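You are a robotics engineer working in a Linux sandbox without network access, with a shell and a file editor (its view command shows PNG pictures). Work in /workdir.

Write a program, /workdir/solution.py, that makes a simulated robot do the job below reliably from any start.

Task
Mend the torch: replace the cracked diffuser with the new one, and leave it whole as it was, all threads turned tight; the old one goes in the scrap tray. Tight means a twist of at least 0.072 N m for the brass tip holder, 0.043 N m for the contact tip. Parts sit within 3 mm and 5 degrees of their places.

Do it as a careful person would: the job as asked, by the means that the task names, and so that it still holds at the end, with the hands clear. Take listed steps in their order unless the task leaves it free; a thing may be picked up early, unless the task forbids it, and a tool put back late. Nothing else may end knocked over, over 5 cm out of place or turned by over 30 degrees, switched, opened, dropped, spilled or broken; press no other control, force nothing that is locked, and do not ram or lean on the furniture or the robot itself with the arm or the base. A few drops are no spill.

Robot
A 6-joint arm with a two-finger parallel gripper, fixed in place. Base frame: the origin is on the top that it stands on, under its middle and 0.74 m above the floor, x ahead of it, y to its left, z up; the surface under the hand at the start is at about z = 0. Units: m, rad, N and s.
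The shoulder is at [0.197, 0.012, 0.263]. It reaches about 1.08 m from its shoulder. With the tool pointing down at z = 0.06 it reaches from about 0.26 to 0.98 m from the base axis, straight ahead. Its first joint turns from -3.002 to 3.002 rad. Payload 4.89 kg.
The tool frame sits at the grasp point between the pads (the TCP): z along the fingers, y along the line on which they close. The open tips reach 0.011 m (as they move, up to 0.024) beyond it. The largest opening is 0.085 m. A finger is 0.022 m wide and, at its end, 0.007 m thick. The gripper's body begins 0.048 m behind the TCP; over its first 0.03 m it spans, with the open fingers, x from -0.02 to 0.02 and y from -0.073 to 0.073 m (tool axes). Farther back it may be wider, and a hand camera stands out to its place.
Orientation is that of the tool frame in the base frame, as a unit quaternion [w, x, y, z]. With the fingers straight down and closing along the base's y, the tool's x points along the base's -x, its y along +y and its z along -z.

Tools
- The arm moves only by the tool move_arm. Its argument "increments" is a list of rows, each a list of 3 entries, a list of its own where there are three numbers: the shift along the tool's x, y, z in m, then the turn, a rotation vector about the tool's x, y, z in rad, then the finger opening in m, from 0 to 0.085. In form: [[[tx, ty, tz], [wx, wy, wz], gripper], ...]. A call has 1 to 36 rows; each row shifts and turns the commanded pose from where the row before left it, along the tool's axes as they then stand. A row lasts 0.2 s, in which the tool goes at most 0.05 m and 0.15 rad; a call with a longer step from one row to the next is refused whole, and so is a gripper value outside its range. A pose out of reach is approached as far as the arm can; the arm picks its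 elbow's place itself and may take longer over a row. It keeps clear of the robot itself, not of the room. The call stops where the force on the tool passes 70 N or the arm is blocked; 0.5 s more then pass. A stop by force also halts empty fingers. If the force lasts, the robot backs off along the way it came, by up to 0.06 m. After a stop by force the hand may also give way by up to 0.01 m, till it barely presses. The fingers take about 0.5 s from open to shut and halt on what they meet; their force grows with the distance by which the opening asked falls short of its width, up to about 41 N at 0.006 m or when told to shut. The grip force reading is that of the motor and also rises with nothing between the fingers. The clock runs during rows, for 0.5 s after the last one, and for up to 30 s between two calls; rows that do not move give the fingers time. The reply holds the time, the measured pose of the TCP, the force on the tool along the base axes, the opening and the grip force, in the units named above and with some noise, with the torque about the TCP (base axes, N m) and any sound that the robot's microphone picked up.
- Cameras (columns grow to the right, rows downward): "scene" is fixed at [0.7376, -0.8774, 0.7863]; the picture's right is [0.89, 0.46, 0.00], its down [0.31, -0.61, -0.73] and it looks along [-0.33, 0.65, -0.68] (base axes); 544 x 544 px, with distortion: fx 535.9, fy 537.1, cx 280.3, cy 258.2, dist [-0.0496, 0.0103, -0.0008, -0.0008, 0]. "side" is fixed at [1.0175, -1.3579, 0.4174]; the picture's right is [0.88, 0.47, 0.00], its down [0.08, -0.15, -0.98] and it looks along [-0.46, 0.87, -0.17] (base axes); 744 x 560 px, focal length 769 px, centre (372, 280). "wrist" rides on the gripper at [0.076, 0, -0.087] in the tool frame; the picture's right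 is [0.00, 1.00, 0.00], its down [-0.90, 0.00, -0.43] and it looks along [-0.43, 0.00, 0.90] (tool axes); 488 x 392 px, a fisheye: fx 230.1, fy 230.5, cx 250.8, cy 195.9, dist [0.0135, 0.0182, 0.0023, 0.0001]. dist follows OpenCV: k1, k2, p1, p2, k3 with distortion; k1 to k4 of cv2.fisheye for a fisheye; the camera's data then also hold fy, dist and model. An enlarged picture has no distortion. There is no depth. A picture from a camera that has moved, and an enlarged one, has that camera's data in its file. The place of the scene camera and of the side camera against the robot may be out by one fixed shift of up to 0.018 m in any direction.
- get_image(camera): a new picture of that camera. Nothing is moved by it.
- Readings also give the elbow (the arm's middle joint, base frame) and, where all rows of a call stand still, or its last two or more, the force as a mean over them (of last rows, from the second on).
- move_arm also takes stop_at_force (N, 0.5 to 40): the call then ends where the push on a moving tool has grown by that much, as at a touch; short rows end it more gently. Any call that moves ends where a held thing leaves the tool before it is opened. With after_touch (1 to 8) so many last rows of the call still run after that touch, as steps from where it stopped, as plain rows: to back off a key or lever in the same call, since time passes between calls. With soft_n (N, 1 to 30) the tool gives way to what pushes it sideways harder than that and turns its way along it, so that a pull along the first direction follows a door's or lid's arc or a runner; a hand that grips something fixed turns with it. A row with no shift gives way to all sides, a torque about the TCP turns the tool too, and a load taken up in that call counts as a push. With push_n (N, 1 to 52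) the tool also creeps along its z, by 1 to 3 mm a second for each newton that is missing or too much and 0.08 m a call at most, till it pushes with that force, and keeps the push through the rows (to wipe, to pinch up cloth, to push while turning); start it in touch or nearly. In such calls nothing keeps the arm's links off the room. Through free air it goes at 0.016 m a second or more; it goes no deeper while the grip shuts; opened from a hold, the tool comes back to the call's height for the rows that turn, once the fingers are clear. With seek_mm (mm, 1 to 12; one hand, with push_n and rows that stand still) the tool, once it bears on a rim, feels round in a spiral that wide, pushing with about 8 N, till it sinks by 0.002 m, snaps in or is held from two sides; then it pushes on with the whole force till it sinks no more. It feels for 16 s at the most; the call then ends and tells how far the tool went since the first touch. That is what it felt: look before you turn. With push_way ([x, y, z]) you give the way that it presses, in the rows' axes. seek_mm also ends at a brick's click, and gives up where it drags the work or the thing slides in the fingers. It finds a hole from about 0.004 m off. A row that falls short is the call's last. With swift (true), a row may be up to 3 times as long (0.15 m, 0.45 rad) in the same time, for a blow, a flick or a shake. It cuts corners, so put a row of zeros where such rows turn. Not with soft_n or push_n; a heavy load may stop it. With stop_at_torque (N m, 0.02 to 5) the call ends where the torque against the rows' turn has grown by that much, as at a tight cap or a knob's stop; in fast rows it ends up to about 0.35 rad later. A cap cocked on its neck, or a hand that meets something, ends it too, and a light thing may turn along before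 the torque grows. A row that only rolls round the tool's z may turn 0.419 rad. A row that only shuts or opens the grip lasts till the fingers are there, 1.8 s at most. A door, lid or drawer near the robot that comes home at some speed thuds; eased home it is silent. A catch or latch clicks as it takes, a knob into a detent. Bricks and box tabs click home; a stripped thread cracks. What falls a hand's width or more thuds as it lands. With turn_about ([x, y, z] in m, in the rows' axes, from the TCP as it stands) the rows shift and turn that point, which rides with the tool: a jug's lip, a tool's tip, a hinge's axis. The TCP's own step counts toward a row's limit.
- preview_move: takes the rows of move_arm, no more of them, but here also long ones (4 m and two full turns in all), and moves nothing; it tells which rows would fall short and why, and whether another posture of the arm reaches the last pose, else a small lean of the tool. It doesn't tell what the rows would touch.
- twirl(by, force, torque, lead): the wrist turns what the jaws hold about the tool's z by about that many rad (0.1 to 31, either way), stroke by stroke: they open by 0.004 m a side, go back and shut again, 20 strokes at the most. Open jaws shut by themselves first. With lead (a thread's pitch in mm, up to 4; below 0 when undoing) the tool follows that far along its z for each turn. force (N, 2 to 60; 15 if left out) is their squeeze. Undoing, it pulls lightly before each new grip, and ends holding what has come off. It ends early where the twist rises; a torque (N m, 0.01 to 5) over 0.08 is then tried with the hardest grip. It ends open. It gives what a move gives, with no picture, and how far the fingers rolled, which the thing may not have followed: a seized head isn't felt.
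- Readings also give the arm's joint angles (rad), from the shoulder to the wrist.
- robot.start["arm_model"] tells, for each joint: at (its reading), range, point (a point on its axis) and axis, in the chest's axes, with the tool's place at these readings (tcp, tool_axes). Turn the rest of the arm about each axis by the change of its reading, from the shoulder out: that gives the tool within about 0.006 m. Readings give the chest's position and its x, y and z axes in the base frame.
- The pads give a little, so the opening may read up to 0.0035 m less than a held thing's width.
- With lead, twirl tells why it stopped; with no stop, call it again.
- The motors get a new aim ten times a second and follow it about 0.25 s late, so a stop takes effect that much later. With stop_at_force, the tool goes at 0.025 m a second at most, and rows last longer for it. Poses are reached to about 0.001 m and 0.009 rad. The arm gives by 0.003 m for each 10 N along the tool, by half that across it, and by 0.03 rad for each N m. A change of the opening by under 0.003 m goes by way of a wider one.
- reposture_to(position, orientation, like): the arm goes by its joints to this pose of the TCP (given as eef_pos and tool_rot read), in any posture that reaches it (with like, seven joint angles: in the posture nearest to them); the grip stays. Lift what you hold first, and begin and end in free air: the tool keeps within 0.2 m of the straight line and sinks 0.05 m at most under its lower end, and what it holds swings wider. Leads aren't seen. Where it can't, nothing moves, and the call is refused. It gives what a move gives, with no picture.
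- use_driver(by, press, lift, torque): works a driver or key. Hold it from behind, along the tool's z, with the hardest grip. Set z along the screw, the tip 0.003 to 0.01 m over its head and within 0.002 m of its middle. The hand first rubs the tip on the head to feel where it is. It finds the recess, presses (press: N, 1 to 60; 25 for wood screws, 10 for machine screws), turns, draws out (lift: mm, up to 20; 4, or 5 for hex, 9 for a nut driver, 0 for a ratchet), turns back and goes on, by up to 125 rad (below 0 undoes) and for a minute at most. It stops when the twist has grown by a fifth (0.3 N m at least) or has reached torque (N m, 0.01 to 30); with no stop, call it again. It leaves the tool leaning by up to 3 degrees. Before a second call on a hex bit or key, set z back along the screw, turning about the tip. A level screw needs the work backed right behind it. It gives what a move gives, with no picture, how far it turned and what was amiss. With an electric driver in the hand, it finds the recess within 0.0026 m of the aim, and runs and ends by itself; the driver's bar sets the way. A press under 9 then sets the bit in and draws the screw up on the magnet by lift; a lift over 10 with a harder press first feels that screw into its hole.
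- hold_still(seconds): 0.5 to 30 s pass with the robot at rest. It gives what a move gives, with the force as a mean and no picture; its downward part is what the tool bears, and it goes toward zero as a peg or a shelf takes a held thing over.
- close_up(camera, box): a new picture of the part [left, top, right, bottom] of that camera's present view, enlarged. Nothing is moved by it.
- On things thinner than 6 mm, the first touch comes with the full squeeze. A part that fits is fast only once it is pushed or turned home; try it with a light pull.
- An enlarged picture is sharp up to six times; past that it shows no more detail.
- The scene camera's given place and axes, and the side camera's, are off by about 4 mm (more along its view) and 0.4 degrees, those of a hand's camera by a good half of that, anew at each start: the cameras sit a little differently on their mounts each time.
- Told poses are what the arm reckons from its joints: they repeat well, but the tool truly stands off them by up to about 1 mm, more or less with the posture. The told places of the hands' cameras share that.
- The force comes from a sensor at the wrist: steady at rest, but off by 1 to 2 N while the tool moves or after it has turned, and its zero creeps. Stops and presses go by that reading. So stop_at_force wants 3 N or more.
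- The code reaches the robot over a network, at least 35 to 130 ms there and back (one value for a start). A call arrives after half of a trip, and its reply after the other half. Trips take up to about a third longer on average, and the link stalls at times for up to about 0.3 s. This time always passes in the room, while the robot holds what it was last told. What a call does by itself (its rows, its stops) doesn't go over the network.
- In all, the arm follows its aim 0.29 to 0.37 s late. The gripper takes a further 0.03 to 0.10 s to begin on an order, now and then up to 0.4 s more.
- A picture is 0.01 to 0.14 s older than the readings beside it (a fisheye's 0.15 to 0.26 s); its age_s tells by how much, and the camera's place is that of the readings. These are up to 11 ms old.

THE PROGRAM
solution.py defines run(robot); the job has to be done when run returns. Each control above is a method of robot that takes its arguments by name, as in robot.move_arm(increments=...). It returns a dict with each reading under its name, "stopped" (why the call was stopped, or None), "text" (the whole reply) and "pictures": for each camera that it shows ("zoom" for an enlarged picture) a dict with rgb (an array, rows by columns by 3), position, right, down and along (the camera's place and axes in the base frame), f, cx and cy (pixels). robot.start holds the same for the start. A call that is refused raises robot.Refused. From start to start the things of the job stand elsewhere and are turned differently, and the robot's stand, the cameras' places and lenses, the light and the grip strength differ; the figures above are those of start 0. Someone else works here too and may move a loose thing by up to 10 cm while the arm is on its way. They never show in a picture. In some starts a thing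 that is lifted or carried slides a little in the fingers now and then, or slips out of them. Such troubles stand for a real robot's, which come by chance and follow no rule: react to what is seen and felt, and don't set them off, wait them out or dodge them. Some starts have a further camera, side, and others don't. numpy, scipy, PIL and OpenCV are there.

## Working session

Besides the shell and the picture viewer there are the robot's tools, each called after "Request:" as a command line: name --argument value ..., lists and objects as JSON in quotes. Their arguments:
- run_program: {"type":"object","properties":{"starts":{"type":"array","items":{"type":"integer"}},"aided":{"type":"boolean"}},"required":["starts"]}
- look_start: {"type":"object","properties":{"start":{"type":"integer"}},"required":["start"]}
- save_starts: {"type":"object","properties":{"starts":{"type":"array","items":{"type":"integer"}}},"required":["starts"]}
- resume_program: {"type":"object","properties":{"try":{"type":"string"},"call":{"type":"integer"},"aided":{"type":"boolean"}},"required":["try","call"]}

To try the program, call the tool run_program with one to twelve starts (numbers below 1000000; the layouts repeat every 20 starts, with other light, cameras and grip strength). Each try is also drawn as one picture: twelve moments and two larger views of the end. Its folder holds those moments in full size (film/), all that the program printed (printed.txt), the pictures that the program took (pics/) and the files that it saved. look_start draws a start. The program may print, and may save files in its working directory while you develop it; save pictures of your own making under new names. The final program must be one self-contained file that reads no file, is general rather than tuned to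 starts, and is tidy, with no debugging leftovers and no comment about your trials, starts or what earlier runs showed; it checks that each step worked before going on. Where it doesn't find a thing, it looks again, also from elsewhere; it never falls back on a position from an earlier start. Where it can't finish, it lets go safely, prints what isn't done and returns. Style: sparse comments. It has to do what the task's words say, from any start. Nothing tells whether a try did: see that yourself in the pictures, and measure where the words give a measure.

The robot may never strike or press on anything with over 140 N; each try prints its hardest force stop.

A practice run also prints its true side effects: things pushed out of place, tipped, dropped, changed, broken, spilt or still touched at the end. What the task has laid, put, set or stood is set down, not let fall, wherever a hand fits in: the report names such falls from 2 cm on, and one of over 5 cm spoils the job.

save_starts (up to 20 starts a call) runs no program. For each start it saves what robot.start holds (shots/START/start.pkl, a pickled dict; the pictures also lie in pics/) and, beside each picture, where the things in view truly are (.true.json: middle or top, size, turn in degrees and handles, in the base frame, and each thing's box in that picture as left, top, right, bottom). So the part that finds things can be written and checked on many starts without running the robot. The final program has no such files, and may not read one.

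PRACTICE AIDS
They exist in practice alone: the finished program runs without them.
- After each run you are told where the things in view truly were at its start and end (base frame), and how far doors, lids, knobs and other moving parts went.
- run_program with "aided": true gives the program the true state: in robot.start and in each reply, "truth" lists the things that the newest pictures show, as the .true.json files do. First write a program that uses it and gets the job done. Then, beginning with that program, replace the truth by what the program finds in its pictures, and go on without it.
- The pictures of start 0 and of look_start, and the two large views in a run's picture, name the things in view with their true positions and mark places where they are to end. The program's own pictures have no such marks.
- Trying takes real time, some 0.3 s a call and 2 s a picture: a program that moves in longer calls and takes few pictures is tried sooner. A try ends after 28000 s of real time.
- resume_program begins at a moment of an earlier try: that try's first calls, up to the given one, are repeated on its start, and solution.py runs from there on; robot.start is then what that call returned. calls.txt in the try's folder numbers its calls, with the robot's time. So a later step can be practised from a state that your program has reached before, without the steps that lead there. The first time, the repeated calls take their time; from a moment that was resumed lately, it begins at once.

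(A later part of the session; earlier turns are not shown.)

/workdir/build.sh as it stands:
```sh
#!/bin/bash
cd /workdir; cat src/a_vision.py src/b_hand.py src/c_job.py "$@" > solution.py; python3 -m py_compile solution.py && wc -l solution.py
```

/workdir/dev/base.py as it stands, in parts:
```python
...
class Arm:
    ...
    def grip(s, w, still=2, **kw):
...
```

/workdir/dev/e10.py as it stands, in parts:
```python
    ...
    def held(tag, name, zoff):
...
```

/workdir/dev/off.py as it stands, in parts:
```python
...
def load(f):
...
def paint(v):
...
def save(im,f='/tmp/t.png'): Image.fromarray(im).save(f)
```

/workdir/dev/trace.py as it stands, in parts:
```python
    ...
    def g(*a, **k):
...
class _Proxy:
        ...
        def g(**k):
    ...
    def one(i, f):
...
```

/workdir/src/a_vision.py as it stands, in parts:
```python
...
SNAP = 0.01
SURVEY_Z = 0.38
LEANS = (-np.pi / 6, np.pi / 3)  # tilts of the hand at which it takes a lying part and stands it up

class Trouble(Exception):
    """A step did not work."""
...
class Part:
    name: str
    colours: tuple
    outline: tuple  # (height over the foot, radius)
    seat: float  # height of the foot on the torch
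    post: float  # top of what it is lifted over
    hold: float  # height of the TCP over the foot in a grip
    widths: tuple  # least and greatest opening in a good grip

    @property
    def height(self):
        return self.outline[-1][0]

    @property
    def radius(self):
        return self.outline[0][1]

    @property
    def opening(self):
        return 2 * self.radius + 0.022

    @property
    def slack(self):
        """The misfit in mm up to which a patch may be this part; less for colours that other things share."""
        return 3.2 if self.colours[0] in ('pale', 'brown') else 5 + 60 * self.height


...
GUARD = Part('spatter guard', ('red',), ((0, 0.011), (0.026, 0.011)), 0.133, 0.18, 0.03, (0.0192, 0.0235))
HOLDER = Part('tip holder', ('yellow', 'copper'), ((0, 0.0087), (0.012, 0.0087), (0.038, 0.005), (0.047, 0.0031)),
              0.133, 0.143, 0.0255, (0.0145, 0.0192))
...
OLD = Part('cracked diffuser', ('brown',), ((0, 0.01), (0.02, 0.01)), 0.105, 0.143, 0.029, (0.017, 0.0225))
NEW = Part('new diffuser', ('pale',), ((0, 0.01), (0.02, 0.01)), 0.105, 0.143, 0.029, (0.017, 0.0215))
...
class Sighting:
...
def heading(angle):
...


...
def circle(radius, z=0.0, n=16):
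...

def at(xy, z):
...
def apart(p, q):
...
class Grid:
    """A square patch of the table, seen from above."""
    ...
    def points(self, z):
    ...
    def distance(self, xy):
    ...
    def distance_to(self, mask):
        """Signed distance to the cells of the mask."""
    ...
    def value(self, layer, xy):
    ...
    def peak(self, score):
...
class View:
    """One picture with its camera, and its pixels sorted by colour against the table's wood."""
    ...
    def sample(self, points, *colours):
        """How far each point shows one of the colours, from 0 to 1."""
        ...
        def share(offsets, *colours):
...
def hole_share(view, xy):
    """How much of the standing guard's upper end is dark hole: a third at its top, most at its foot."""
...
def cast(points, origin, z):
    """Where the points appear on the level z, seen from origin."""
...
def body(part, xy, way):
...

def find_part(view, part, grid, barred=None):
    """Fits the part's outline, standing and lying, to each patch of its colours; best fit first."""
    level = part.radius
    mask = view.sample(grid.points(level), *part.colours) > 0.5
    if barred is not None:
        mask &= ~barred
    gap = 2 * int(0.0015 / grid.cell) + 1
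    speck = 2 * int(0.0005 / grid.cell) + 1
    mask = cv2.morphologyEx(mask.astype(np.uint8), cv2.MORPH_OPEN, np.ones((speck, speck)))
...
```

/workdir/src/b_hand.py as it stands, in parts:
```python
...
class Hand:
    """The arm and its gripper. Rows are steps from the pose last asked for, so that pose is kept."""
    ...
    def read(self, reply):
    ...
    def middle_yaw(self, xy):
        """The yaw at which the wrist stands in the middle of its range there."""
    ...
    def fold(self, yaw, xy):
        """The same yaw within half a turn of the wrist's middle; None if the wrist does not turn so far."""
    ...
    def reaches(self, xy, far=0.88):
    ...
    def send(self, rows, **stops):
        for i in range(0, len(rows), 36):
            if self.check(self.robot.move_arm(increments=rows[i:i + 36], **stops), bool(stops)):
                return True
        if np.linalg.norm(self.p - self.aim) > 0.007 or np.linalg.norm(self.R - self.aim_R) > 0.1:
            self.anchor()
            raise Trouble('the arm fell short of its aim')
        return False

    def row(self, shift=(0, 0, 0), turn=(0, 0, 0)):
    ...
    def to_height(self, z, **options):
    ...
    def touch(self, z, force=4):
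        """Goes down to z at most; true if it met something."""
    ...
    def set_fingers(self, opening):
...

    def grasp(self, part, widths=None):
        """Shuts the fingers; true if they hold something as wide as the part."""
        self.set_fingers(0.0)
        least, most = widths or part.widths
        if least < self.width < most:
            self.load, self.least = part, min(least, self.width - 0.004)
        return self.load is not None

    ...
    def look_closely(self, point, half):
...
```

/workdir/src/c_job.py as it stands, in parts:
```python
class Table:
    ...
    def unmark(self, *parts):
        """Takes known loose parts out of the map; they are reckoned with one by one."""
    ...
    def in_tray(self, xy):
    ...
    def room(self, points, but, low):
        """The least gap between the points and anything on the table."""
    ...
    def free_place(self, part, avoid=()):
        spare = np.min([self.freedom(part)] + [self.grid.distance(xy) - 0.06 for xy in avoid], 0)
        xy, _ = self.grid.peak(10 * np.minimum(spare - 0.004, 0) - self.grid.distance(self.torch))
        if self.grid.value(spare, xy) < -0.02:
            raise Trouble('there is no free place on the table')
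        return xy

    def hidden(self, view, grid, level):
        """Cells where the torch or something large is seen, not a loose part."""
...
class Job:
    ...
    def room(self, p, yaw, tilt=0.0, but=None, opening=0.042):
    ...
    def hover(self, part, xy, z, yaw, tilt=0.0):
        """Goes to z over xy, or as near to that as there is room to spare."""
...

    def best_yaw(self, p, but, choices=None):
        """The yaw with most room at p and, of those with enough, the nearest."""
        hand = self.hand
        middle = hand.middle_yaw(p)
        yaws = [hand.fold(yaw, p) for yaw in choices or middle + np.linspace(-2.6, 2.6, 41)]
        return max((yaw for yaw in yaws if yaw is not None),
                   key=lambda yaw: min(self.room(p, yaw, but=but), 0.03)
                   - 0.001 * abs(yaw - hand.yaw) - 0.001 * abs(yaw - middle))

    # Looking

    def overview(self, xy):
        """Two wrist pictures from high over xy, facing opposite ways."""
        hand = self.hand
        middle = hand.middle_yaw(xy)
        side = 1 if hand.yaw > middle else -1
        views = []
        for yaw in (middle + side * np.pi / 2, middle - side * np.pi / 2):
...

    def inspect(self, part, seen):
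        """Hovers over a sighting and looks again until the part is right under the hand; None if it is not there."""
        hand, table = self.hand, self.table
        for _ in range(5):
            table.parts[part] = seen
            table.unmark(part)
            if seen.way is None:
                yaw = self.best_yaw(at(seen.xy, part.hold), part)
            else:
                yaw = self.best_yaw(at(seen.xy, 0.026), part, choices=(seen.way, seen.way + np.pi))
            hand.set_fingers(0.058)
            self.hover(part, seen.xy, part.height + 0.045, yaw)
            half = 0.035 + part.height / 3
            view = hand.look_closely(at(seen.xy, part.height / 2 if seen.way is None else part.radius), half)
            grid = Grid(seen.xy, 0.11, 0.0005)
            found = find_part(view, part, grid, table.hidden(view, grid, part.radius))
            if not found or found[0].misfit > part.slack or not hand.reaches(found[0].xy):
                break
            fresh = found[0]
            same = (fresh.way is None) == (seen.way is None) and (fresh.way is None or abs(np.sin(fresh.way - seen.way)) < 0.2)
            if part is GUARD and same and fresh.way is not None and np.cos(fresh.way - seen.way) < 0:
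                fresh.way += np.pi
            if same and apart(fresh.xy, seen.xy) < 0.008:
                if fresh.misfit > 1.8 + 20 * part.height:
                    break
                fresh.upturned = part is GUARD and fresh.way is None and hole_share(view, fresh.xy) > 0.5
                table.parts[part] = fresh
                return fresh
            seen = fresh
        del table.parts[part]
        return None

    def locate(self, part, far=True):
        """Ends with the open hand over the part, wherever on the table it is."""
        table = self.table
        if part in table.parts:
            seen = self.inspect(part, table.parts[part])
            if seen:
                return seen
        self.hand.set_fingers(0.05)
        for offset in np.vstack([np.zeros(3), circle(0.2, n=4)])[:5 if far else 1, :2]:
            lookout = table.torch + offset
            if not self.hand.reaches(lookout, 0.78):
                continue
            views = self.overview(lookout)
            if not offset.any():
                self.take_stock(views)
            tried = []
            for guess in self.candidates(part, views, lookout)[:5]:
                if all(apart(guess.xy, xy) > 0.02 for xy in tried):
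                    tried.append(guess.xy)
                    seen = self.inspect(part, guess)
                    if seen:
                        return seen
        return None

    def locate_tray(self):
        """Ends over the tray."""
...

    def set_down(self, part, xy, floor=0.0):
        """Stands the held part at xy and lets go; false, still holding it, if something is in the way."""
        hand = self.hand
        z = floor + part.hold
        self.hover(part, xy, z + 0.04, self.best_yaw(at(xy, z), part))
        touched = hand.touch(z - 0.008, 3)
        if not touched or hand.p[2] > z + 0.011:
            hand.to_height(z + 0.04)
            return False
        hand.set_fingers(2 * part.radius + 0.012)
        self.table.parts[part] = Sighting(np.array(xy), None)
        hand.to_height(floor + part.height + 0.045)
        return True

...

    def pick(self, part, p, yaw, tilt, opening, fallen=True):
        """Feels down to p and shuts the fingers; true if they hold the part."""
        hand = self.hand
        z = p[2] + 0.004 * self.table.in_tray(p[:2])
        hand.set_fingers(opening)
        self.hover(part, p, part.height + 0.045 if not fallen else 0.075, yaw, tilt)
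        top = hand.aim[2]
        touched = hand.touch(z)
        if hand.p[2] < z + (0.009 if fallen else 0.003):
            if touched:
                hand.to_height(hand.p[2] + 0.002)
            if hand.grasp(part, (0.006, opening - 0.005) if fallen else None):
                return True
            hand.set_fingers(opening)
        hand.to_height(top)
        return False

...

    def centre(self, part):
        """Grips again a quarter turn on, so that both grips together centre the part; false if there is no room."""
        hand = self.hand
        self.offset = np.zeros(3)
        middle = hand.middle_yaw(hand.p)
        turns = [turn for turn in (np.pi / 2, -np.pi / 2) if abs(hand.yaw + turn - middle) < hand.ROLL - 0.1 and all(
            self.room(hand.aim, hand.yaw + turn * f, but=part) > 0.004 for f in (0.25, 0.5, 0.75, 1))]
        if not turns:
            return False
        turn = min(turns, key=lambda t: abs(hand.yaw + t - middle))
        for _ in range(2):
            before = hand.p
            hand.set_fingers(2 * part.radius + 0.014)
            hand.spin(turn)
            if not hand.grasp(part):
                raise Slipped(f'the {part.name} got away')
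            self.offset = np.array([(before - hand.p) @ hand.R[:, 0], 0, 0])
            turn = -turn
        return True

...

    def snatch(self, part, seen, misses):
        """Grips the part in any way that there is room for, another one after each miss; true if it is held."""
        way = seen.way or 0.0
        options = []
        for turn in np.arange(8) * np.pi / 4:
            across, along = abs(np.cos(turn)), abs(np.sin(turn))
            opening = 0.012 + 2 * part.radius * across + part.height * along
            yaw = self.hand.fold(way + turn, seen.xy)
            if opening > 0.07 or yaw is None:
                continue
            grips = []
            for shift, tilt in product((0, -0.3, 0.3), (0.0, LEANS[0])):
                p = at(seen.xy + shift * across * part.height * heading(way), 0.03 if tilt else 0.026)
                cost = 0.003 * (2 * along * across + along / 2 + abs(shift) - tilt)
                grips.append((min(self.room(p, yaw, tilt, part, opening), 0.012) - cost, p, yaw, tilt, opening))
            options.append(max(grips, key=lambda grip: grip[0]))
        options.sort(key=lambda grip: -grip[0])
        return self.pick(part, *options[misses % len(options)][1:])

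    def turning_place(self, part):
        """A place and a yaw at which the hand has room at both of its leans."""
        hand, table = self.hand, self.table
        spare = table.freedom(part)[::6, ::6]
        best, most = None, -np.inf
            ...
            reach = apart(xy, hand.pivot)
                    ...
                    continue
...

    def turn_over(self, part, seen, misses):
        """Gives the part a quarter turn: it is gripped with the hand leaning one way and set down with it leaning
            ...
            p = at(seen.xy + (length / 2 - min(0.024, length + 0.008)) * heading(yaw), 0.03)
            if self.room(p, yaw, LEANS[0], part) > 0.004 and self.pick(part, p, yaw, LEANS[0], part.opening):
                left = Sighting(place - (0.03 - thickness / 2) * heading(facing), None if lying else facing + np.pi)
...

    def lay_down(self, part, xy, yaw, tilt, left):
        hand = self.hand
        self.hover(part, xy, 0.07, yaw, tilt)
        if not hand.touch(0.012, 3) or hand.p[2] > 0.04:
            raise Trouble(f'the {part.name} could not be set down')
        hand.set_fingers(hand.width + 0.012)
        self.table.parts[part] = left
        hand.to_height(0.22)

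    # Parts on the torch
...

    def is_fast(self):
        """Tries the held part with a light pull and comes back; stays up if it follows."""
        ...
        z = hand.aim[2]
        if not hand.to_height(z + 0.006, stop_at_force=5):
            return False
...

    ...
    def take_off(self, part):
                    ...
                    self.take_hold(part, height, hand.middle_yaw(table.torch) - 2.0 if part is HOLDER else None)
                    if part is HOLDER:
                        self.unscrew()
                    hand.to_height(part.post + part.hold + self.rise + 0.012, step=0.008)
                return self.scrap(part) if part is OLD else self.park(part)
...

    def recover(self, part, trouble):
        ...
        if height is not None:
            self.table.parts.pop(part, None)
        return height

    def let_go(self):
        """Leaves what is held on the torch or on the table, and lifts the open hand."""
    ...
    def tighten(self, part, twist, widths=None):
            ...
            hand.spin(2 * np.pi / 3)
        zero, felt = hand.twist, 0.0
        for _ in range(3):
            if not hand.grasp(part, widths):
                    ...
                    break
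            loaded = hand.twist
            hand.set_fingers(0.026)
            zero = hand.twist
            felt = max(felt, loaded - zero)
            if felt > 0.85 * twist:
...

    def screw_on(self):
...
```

```bash
cd /workdir && python3 - <<'E'
b=open('src/b_hand.py').read()
b=b.replace("        if np.linalg.norm(self.p - self.aim) > 0.007 or np.linalg.norm(self.R - self.aim_R) > 0.1:","        if not stops and (np.linalg.norm(self.p - self.aim) > 0.007 or np.linalg.norm(self.R - self.aim_R) > 0.1):")
b=b.replace('''    def grasp(self, part, widths=None):''','''    def mean_twist(self):
        readings = []
        for _ in range(3):
            self.send([self.row()])
            readings.append(self.twist)
        return np.mean(readings)

    def grasp(self, part, widths=None):''')
open('src/b_hand.py','w').write(b)
s=open('src/c_job.py').read()
i=s.index("    def set_down(self"); j=s.index("    def pick(self")
s=s[:i]+'''    def set_down(self, part, xy, z, yaw=None, tilt=0.0):
        """Lowers the held part till it touches, at about z, and lets go; false if something is in the way."""
        hand = self.hand
        self.hover(part, xy, z + 0.04, self.best_yaw(at(xy, z), part) if yaw is None else yaw, tilt)
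        top = hand.aim[2]
        hand.touch(0.012, 3)
        free = hand.p[2] < z + 0.011
        if free:
            hand.set_fingers(min(hand.width + 0.012, 0.085))
            self.table.parts[part] = Sighting(np.array(xy), None)
        hand.to_height(top)
        return free

    def park(self, part):
        refused = []
        for _ in range(5):
            refused.append(self.table.free_place(part, refused))
            if self.set_down(part, refused[-1], part.hold):
                return
        raise Trouble(f'the {part.name} could not be set down')

    def scrap(self, part):
        for _ in range(3):
            self.locate_tray()
            if self.set_down(part, self.table.tray, part.hold + TRAY_FLOOR):
                return
        raise Trouble(f'the {part.name} could not be set down in the tray')

'''+s[j:]
s=s.replace("z = p[2] + 0.004 * self.table.in_tray(p[:2])","z = p[2] + TRAY_FLOOR * self.table.in_tray(p[:2])")
s=s.replace('''        xy, _ = self.grid.peak(10 * np.minimum(spare - 0.004, 0) - self.grid.distance(self.torch))
        if self.grid.value(spare, xy) < -0.02:
            raise Trouble('there is no free place on the table')
        return xy
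''','''        return self.grid.peak(10 * np.minimum(spare - 0.004, 0) - self.grid.distance(self.torch))[0]
''')
s=s.replace('''        self.hover(part, xy, 0.07, yaw, tilt)
        if not hand.touch(0.012, 3) or hand.p[2] > 0.04:
            raise Trouble(f'the {part.name} could not be set down')
        hand.set_fingers(hand.width + 0.012)
        self.table.parts[part] = left
        hand.to_height(0.22)
''','''        if not self.set_down(part, xy, 0.03, yaw, tilt):
            raise Trouble(f'the {part.name} could not be set down')
        self.table.parts[part] = left
''').replace('''    def lay_down(self, part, xy, yaw, tilt, left):
        hand = self.hand
''','''    def lay_down(self, part, xy, yaw, tilt, left):
''')
s=s.replace('''        zero, felt = hand.twist, 0.0
''','''        zero, felt = hand.mean_twist(), 0.0
''').replace('''            loaded = hand.twist
            hand.set_fingers(0.026)
            zero = hand.twist
''','''            loaded = hand.mean_twist()
            hand.set_fingers(0.026)
            zero = hand.mean_twist()
''')
open('src/c_job.py','w').write(s)
a=open('src/a_vision.py').read()
a=a.replace("SURVEY_Z = 0.38\n","TRAY_FLOOR = 0.004\nSURVEY_Z = 0.38\n")
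open('src/a_vision.py','w').write(a)
E
cat > dev/drop.py <<'E'

_RNG = [None]; _DROPS = [0]; _MAXDROPS = 3; _P = 0.14
_send = Hand.send
def send(self, rows, **stops):
    if _RNG[0] is None:
        _RNG[0] = np.random.default_rng(int(np.asarray(self.robot.start['pictures']['scene']['rgb']).sum()))
    rng = _RNG[0]
    far = sum(np.linalg.norm(r[0]) for r in rows)
    if self.load and not stops and far > 0.05 and self.aim[2] > 0.15 and _DROPS[0] < _MAXDROPS and rng.random() < _P:
        _DROPS[0] += 1
        k = int(rng.integers(len(rows) // 3, len(rows)))
        rows = [[r[0], r[1], r[2] if i < k else min(self.width + 0.005, 0.085)] for i, r in enumerate(rows)]
        rows += [[[0, 0, 0], [0, 0, 0], rows[-1][2]]] * 3 + [self.row()]
        print('DROP', self.load.name, 'call', _N[0], 'row', k, 'of', len(rows) - 4, file=_F)
        print('DROP', self.load.name, 'call', _N[0])
    return _send(self, rows, **stops)
Hand.send = send
E
./build.sh dev/trace.py dev/drop.py
```

```text
1320 solution.py
```

Request:
run_program --starts '[14]'

```text
start 14: the program ran to its end; ended at 662 s after 472 calls; force stops 0; side effects: none; picture: runs/029_start14/film.png
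truly, at the start (base frame, m): diffuser middle [0.563, -0.363, 0.01], turned 168.0 degrees; spatter guard middle [0.449, -0.357, 0.146], turned -45.0 degrees; contact tip middle [0.449, -0.357, 0.164], turned -45.0 degrees; copper nozzle middle [0.449, -0.357, 0.135], turned -45.0 degrees; scrap top [0.629, -0.46, 0.004], turned -45.0 degrees; leaflet middle [0.638, -0.21, 0.133], turned -50.0 degrees
truly, at the end (base frame, m): diffuser middle [0.588, -0.395, 0.01], turned -130.0 degrees; insulator ring middle [0.347, -0.501, 0.004], turned -45.0 degrees; spatter guard middle [0.43, -0.496, 0.013], turned -36.0 degrees; brass tip holder middle [0.513, -0.481, 0.011], turned 151.0 degrees; contact tip middle [0.513, -0.481, 0.031], turned 151.0 degrees; copper nozzle middle [0.31, -0.376, 0.046], turned -151.0 degrees; cracked diffuser middle [0.632, -0.459, 0.014], turned -13.0 degrees; scrap top [0.629, -0.46, 0.004], turned -45.0 degrees; leaflet middle [0.638, -0.21, 0.133], turned -50.0 degrees; scrap tray middle [0.629, -0.46, 0.014], turned -45.0 degrees
DROP new diffuser call 164
the new diffuser slipped out; trying again
DROP new diffuser call 190
the new diffuser slipped out; trying again
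the new diffuser was not found; trying again
the new diffuser was not found; trying again
the new diffuser was not found; trying again
the new diffuser was not found; trying again
the new diffuser was not found; trying again
the new diffuser was not found; trying again
Stopped: the new diffuser could not be fitted. Not done: fit the new diffuser; fit the insulator ring; fit the tip holder; tighten the contact tip; fit the spatter guard; fit the nozzle; see the cracked diffuser in the tray.
```

```bash
cd /workdir; n=$(grep -n DROP runs/029_start14/dbg.txt | tail -1 | cut -d: -f1); sed -n "$n,$((n+75))p" runs/029_start14/dbg.txt | grep -v '^ *\. ' | grep 'diffuser' | cut -c1-220 | head -30; ls runs/029_start14/pics | grep png | tr '\n' ' ' | cut -c1-700
```

```text
DROP new diffuser call 190 row 2 of 5
    ! set_down Slipped('the new diffuser slipped out')
   ! lay_down Slipped('the new diffuser slipped out')
  ! turn_over Slipped('the new diffuser slipped out')
 ! fetch Slipped('the new diffuser slipped out')
 > recover(new diffuser the new diffuser slipped out)
  > probe(new diffuser)
  < probe(new diffuser) = None
 > fetch(new diffuser)
  > locate(new diffuser)
   > inspect(new diffuser S(0.5734 -0.3796 way=2.17 mis=0.38))
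    < find_part(new diffuser  arr) = [S(0.5997 -0.4016 way=-0.48 mis=8.73)]
   < inspect(new diffuser S(0.5734 -0.3796 way=2.17 mis=0.38)) = None
    > candidates(cracked diffuser [,] [0.4481, -0.3572])
     < find_part(cracked diffuser  arr) = [S(0.6316 -0.4593 way=None mis=2.23)]
     < find_part(cracked diffuser  arr) = [S(0.6300 -0.4613 way=None mis=5.57)]
    < candidates(cracked diffuser [,] [0.4481, -0.3572]) = [S(0.6316 -0.4593 way=None mis=2.23)]
   > candidates(new diffuser [,] [0.4481, -0.3572])
    < find_part(new diffuser  arr) = [S(0.1687 -0.4073 way=2.25 mis=2.90),S(0.3424 -0.7348 way=2.94 mis=5.78),S(0.2714 -0.5223 way=-0.46 mis=8.39),S(0.3275 -0.2046 way=-0.87 mis=27.00)]
    < find_part(new diffuser  arr) = [S(0.0325 -0.1864 way=None mis=7.75),S(0.3248 -0.2001 way=None mis=28.21)]
   < candidates(new diffuser [,] [0.4481, -0.3572]) = [S(0.1687 -0.4073 way=2.25 mis=2.90)]
   > inspect(new diffuser S(0.1687 -0.4073 way=2.25 mis=2.90))
    < find_part(new diffuser  arr) = []
   < inspect(new diffuser S(0.1687 -0.4073 way=2.25 mis=2.90)) = None
000_scene.png 000_side.png 000_wrist.png 005_wrist.png 009_wrist.png 013_zoom.png 016_zoom.png 172_wrist.png 185_zoom.png 190_zoom.png 210_zoom.png 215_zoom.png 239_zoom.png 245_wrist.png 248_wrist.png 254_zoom.png 258_wrist.png 261_wrist.png 263_wrist.png 267_wrist.png 269_wrist.png 272_wrist.png 277_zoom.png 281_wrist.png 284_wrist.png 296_wrist.png 299_wrist.png 304_zoom.png 309_wrist.png 312_wrist.png 314_wrist.png 317_wrist.png 319_wrist.png 323_wrist.png 328_zoom.png 333_zoom.png 336_wrist.png 340_wrist.png 351_wrist.png 354_wrist.png 359_zoom.png 362_wrist.png 365_wrist.png 367_wrist.png 370_wrist.png 372_wrist.png 376_wrist.png 378_wrist.png 381_wrist.png 392_wrist.png 396_wrist.png 
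```

```bash
cd /workdir && cat > /tmp/p.py <<'E'
exec(open('/workdir/dev/off.py').read())
run=sys.argv[1]; ims=[]
w=View(load(sorted(glob.glob(f'/workdir/runs/{run}/pics/0*_wrist.png'))[1])).wood
for n in sys.argv[2:]:
    v=View(load(glob.glob(f'/workdir/runs/{run}/pics/{n}_*.png')[0]),w)
    pad=lambda a: np.pad(a,((0,488-a.shape[0]),(0,488-a.shape[1]),(0,0)))
    ims.append(np.vstack([pad(v.rgb),pad(paint(v))]))
save(np.hstack(ims))
E
python3 /tmp/p.py 029_start14 239 245 248
```

```text
(no output)
```

View /tmp/t.png

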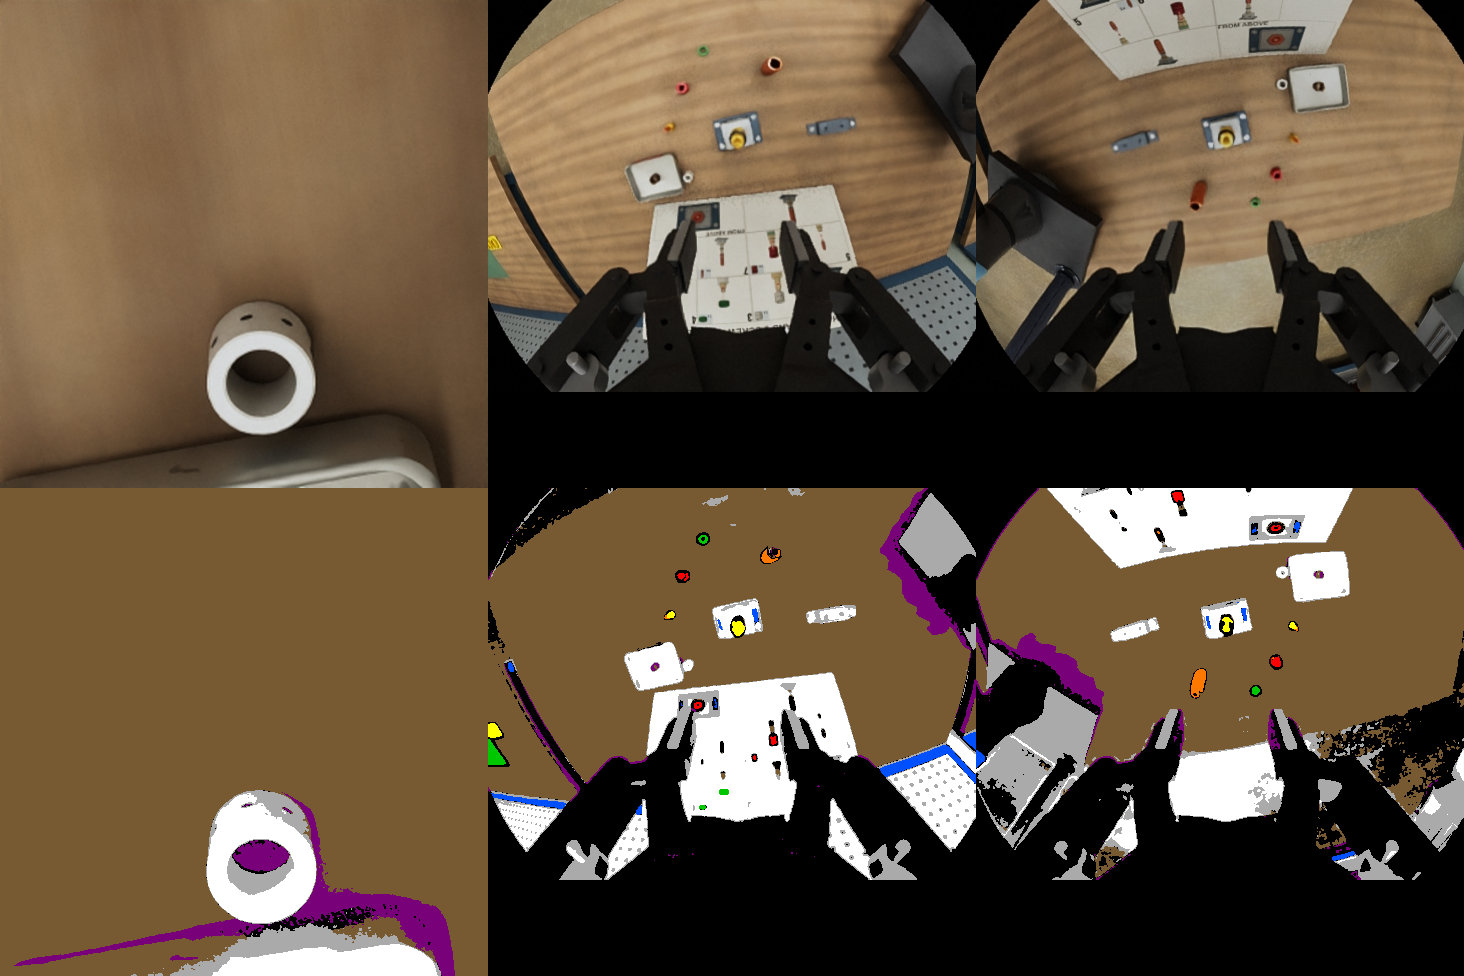

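```bash
cd /workdir && python3 - <<'E'
a=open('src/a_vision.py').read()
i=a.index("def find_part(view"); 
a=a[:i]+'''def patches(mask, grid, necks):
    """The places of each patch of the mask, after cutting it wherever it is narrower than each of the necks."""
    gap, speck = (np.ones((2 * int(size / grid.cell) + 1,) * 2) for size in (0.0015, 0.0005))
    mask = cv2.morphologyEx(mask.astype(np.uint8), cv2.MORPH_OPEN, speck)
    mask = ndimage.binary_fill_holes(cv2.morphologyEx(mask, cv2.MORPH_CLOSE, gap))
    depth = ndimage.distance_transform_edt(mask) * grid.cell
    for neck in necks:
        labels, _ = ndimage.label(depth > neck / 2)
        away, nearest = ndimage.distance_transform_edt(labels == 0, return_indices=True)
        labels = labels[tuple(nearest)] * (mask & (away * grid.cell <= 0.7 * neck))
        for label, box in enumerate(ndimage.find_objects(labels), 1):
            yield grid.xy[box][labels[box] == label]


def find_part(view, part, grid, barred):
    """Fits the part's outline, standing and lying, to each patch of its colours; best fit first."""
    level = part.radius
    mask = (view.sample(grid.points(level), *part.colours) > 0.5) & ~barred
    sides = circle(1, n=32)[:, :2].T
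    found = []
    for patch in patches(mask, grid, (0, 0.01, 0.016) if part.plain else (0,)):
        middle = patch.mean(0)
        if (not 6e-5 < len(patch) * grid.cell**2 < 12 * part.radius * (part.height + part.radius)
                or any(apart(seen.xy, middle) < 0.01 and seen.misfit < 1.5 for seen in found)):
            continue
        reach = (patch @ sides).max(0) + grid.cell / 2

        def misfit(x):
            shape = body(part, x[:2], x[2] if len(x) > 2 else None)
            return ((cast(shape, view.origin, level) @ sides).max(0) - reach) * 1000

        guesses = [middle] + [np.append(middle, way) for way in np.arange(0, 2 * np.pi, np.pi / 3)]
        fits = [optimize.least_squares(misfit, x, x_scale=[0.001, 0.001, 0.1][:len(x)], max_nfev=12) for x in guesses]
        errors = [np.std(f.fun) + 0.5 * abs(np.mean(f.fun)) for f in fits]
        best = int(np.argmin(np.array(errors) + 400 * grid.cell * (np.arange(len(errors)) > 0)))
        x = fits[best].x
        found.append(Sighting(x[:2], x[2] if best else None, errors[best]))
    return sorted(found, key=lambda s: s.misfit)
'''
a=a.replace('''    @property
    def slack(self):
        """The misfit in mm up to which a patch may be this part; less for colours that other things share."""
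        return 3.2 if self.colours[0] in ('pale', 'brown') else 5 + 60 * self.height
''','''    @property
    def plain(self):
        """True if other things or shadows share the part's colour."""
        return self.colours[0] in ('pale', 'brown')

    @property
    def slack(self):
        """The misfit in mm up to which a patch may be this part."""
        return 3.2 if self.plain else 5 + 60 * self.height
''')
open('src/a_vision.py','w').write(a)

s=open('src/c_job.py').read()
i=s.index("    def inspect(self"); j=s.index("    def locate(self")
s=s[:i]+'''    def inspect(self, part, seen):
        """Hovers over a sighting and looks again until the part is right under the hand; None if it is not there."""
        hand, table = self.hand, self.table
        doubts = 0
        for _ in range(6):
            table.parts[part] = seen
            table.unmark(part)
            way = hand.yaw + np.pi / 2 if doubts else seen.way
            hand.set_fingers(0.058)
            yaw = self.best_yaw(at(seen.xy, part.hold if seen.way is None else 0.026), part, way)
            self.hover(part, seen.xy, part.height + 0.045, yaw)
            middle = at(seen.xy, part.height / 2 if seen.way is None else part.radius)
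            view = hand.look_closely(middle, 0.035 + part.height / 3)
            grid = Grid(seen.xy, 0.11, 0.0005)
            found = find_part(view, part, grid, table.hidden(view, grid, part.radius))
            fresh = next((s for s in found if s.misfit < part.slack and hand.reaches(s.xy)), None)
            if fresh and part is GUARD:
                if fresh.way is None:
                    fresh.upturned = hole_share(view, fresh.xy) > 0.5
                elif seen.way is not None and np.cos(fresh.way - seen.way) < 0:
                    fresh.way += np.pi  # its outline does not tell its ends apart
            if fresh and apart(fresh.xy, seen.xy) > 0.008:
                seen = fresh
            elif fresh and fresh.misfit < 1.8 + 20 * part.height:
                table.parts[part] = fresh
                return fresh
            else:
                doubts += 1
                if doubts > 1:
                    break
        del table.parts[part]
        return None

'''+s[j:]
i=s.index("    def best_yaw(self"); j=s.index("    # Looking")
s=s[:i]+'''    def best_yaw(self, p, but, line=None):
        """The yaw with most room at p and, of those with enough, the nearest; along a given line if there is one."""
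        hand = self.hand
        middle = hand.middle_yaw(p)
        yaws = middle + np.linspace(-2.6, 2.6, 41) if line is None else (hand.fold(line, p), hand.fold(line + np.pi, p))
        return max((yaw for yaw in yaws if yaw is not None),
                   key=lambda yaw: min(self.room(p, yaw, but=but), 0.03)
                   - 0.001 * abs(yaw - hand.yaw) - 0.001 * abs(yaw - middle))

'''+s[j:]
i=s.index("    def pick(self"); j=s.index("    def centre(self")
s=s[:i]+'''    def pick(self, part, p, yaw, tilt=0.0, opening=None):
        """Feels down to p and shuts the fingers; true if they hold the part.
        With an opening given, any grip on it will do, as long as it comes up freely."""
        hand = self.hand
        z = p[2] + TRAY_FLOOR * self.table.in_tray(p[:2])
        hand.set_fingers(opening or part.opening)
        self.hover(part, p, max(part.height, z) + 0.045, yaw, tilt)
        top = hand.aim[2]
        touched = hand.touch(z)
        if hand.p[2] < z + (0.009 if opening else 0.003):
            if touched:
                hand.to_height(hand.p[2] + 0.002)
            if hand.grasp(part, opening and (0.006, opening - 0.005)) and not (opening and self.is_fast(12)):
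                return True
            hand.set_fingers(opening or part.opening)
        hand.to_height(top)
        return False

    def fetch(self, part):
        """Ends with the part in the fingers: upright and centred, unless it is scrap."""
        moved, misses = False, 0
        for _ in range(14):
            seen = self.locate(part)
            if seen is None:
                raise Trouble(f'the {part.name} was not found')
            if part is OLD:
                if self.snatch(part, seen, misses):
                    return
                misses += 1
            elif seen.way is not None or seen.upturned:
                misses += not self.turn_over(part, seen, misses)
            elif misses % 2:
                if self.snatch(part, seen, misses // 2):
                    self.park(part)
                misses += 1
            elif not self.pick(part, at(seen.xy, part.hold), self.best_yaw(at(seen.xy, part.hold), part)):
                misses += 1
            elif self.centre(part) or moved:
                return
            else:
                moved = True
                self.park(part)
        raise Trouble(f'the {part.name} could not be picked up')

'''+s[j:]
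i=s.index("    def snatch(self"); j=s.index("    def turning_place(self")
s=s[:i]+'''    def snatch(self, part, seen, misses):
        """Grips the part in any way that there is room for, another one after each miss; true if it is held."""
        hand = self.hand
        lying = seen.way is not None
        way, z = (seen.way, 0.026) if lying else (self.best_yaw(at(seen.xy, part.hold), part), part.hold)
        options = []
        for turn in np.arange(8) * np.pi / 4:
            straight, askew = (abs(np.cos(turn)), abs(np.sin(turn))) if lying else (0, 0)
            span = 2 * part.radius * straight + part.height * askew if lying else 2 * part.radius
            length = part.height if straight > 0.9 else 2 * part.radius
            yaw = hand.fold(way + turn, seen.xy)
            if span > 0.058 or yaw is None:
                continue
            grips = []
            for shift, tilt in product((0, -0.3, 0.3), (0.0, LEANS[0]) if lying else (0.0,)):
                p = at(seen.xy + shift * length * heading(yaw), 0.03 if tilt else z)
                cost = 0.003 * (2 * askew * straight + askew / 2 + abs(shift) - tilt)
                grips.append((min(self.room(p, yaw, tilt, part, span + 0.012), 0.012) - cost, p, yaw, tilt, span + 0.012))
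            options.append(max(grips, key=lambda grip: grip[0]))
        options.sort(key=lambda grip: -grip[0])
        return self.pick(part, *options[misses % len(options)][1:])

'''+s[j:]
s=s.replace("self.pick(part, p, yaw, LEANS[0], part.opening)","self.pick(part, p, yaw, LEANS[0], part.opening)")
s=s.replace('''    def is_fast(self):''','''    def is_fast(self, force=5):''').replace("hand.to_height(z + 0.006, stop_at_force=5)","hand.to_height(z + 0.006, stop_at_force=force)")
s=s.replace('''                if part is HOLDER:
                    self.screw_on()
''','''                table.parts.pop(part, None)
                if part is HOLDER:
                    self.screw_on()
''')
open('src/c_job.py','w').write(s)
E
cat > /tmp/g.py <<'E'
exec(open('/workdir/dev/off.py').read())
import time
run='029_start14'
w=View(load(sorted(glob.glob(f'/workdir/runs/{run}/pics/0*_wrist.png'))[1])).wood
for n,c,h,cell in ((239,(0.5734,-0.3796),.11,.0005),(245,(.448,-.357),.45,.0012),(248,(.448,-.357),.45,.0012),(258,(.448,-.357),.45,.0012),(261,(.448,-.357),.45,.0012),(281,(.448,-.357),.45,.0012),(284,(.448,-.357),.45,.0012),(185,(0.563,-0.363),.11,.0005)):
    v=View(load(glob.glob(f'/workdir/runs/{run}/pics/{n}_*.png')[0]),w); g=Grid(c,h,cell); t=time.time()
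    print(n,[(s.xy.round(3).tolist(),s.way and round(float(s.way),1),round(float(s.misfit),1)) for s in find_part(v,NEW,g,np.zeros(g.xy.shape[:2],bool))[:6]],round(time.time()-t,1))
E
python3 /tmp/g.py
```

```text
239 [([0.586, -0.397], None, 0.3), ([0.601, -0.409], 3.7, 4.1), ([0.599, -0.401], -0.3, 8.7)] 0.1
245 [([0.17, -0.411], 2.3, 2.5), ([0.169, -0.408], 2.3, 2.9), ([0.274, -0.523], 5.2, 3.1), ([0.342, -0.736], 2.9, 5.7), ([0.271, -0.523], 2.7, 8.6), ([0.327, -0.205], 2.3, 27.1)] 0.4
248 [([0.125, -0.339], None, 3.9), ([0.385, -0.782], -0.6, 4.4), ([0.379, -0.778], -0.2, 5.2), ([0.379, -0.777], 2.9, 5.2), ([0.07, -0.343], None, 5.5), ([0.28, -0.774], -0.4, 5.9)] 0.7
258 [([0.011, -0.522], 1.7, 3.6), ([0.011, -0.522], 1.7, 3.6), ([0.01, -0.522], 1.8, 4.1), ([0.086, -0.368], 5.1, 4.3), ([0.416, -0.378], 1.6, 4.4), ([0.422, -0.361], 1.7, 4.4)] 1.0
261 [([0.41, -0.357], None, 4.2), ([0.525, -0.566], None, 4.4), ([0.417, -0.365], None, 5.4), ([0.094, -0.306], 2.0, 6.0), ([0.041, -0.124], 1.6, 6.9), ([0.043, -0.126], 1.7, 12.6)] 0.4
281 [([0.169, -0.464], 2.2, 4.4), ([0.658, -0.391], None, 5.0), ([0.44, -0.342], None, 5.5), ([0.248, -0.556], 5.1, 5.8), ([0.327, -0.204], None, 26.8), ([0.327, -0.204], None, 26.8)] 0.3
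284 [([0.784, -0.564], None, 1.6), ([0.88, -0.555], None, 1.7), ([0.888, -0.555], 4.7, 3.3), ([0.592, -0.313], None, 5.8), ([0.871, -0.555], None, 6.7), ([0.78, -0.564], None, 13.5)] 0.3
185 [([0.562, -0.364], None, 0.3)] 0.1
```

```bash
cd /workdir && python3 - <<'E'
a=open('src/a_vision.py').read()
i=a.index("def patches("); j=a.index("def find_part(view")
a=a[:i]+'''def patches(mask, grid, cut):
    """The places of each patch of the mask; with cut, also of what juts out from larger patches."""
    def depth(of):
        return ndimage.distance_transform_edt(of) * grid.cell

    gap, speck = (np.ones((2 * int(size / grid.cell) + 1,) * 2) for size in (0.0015, 0.0005))
    mask = cv2.morphologyEx(mask.astype(np.uint8), cv2.MORPH_OPEN, speck)
    mask = ndimage.binary_fill_holes(cv2.morphologyEx(mask, cv2.MORPH_CLOSE, gap))
    layers = [(mask, 0)]
    if cut:
        large = grid.distance_to(depth(mask) > 0.02) < 0.021
        layers += [(mask, 0.01), (mask, 0.016), (mask & ~large, 0.01)]
    for layer, neck in layers:
        labels, _ = ndimage.label(depth(layer) > neck / 2)
        away, nearest = ndimage.distance_transform_edt(labels == 0, return_indices=True)
        labels = labels[tuple(nearest)] * (layer & (away * grid.cell <= 0.7 * neck))
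        for label, box in enumerate(ndimage.find_objects(labels), 1):
            yield grid.xy[box][labels[box] == label]


'''+a[j:]
a=a.replace("patches(mask, grid, (0, 0.01, 0.016) if part.plain else (0,))","patches(mask, grid, part.plain)")
open('src/a_vision.py','w').write(a)
E
python3 /tmp/g.py
```

```text
239 [([0.586, -0.397], None, 0.3), ([0.601, -0.409], 3.7, 4.1), ([0.601, -0.409], 3.7, 4.1), ([0.599, -0.401], -0.3, 8.7)] 0.2
245 [([0.586, -0.397], None, 1.5), ([0.17, -0.411], 2.3, 2.5), ([0.17, -0.411], 2.3, 2.5), ([0.635, -0.35], 3.7, 2.8), ([0.169, -0.408], 2.3, 2.9), ([0.274, -0.523], 5.2, 3.1)] 0.8
248 [([0.584, -0.394], 2.1, 1.2), ([0.817, -0.406], None, 3.9), ([0.125, -0.339], None, 3.9), ([0.385, -0.782], -0.6, 4.4), ([0.379, -0.778], -0.2, 5.2), ([0.379, -0.777], 2.9, 5.2)] 1.1
258 [([0.583, -0.395], None, 1.4), ([0.411, -0.338], 3.8, 3.0), ([0.425, -0.385], 2.5, 3.2), ([0.011, -0.522], 1.7, 3.6), ([0.011, -0.522], 1.7, 3.6), ([0.011, -0.522], 1.7, 3.6)] 1.2
261 [([0.589, -0.396], 2.1, 1.3), ([0.431, -0.375], None, 2.1), ([0.41, -0.357], None, 4.2), ([0.41, -0.357], None, 4.2), ([0.525, -0.566], None, 4.4), ([0.417, -0.365], None, 5.4)] 0.8
281 [([0.584, -0.394], None, 1.6), ([0.598, -0.12], None, 2.5), ([0.008, -0.37], 1.8, 3.2), ([0.46, -0.331], 5.3, 3.2), ([0.068, -0.459], None, 4.1), ([0.169, -0.464], 2.2, 4.4)] 0.7
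284 [([0.587, -0.398], None, 1.1), ([0.784, -0.564], None, 1.6), ([0.784, -0.564], None, 1.6), ([0.88, -0.555], None, 1.7), ([0.88, -0.555], None, 1.7), ([0.315, -0.714], None, 3.3)] 0.6
185 [([0.562, -0.364], None, 0.3)] 0.1
```

```bash
cd /workdir && ./build.sh dev/trace.py dev/drop.py
```

```text
1344 solution.py
```

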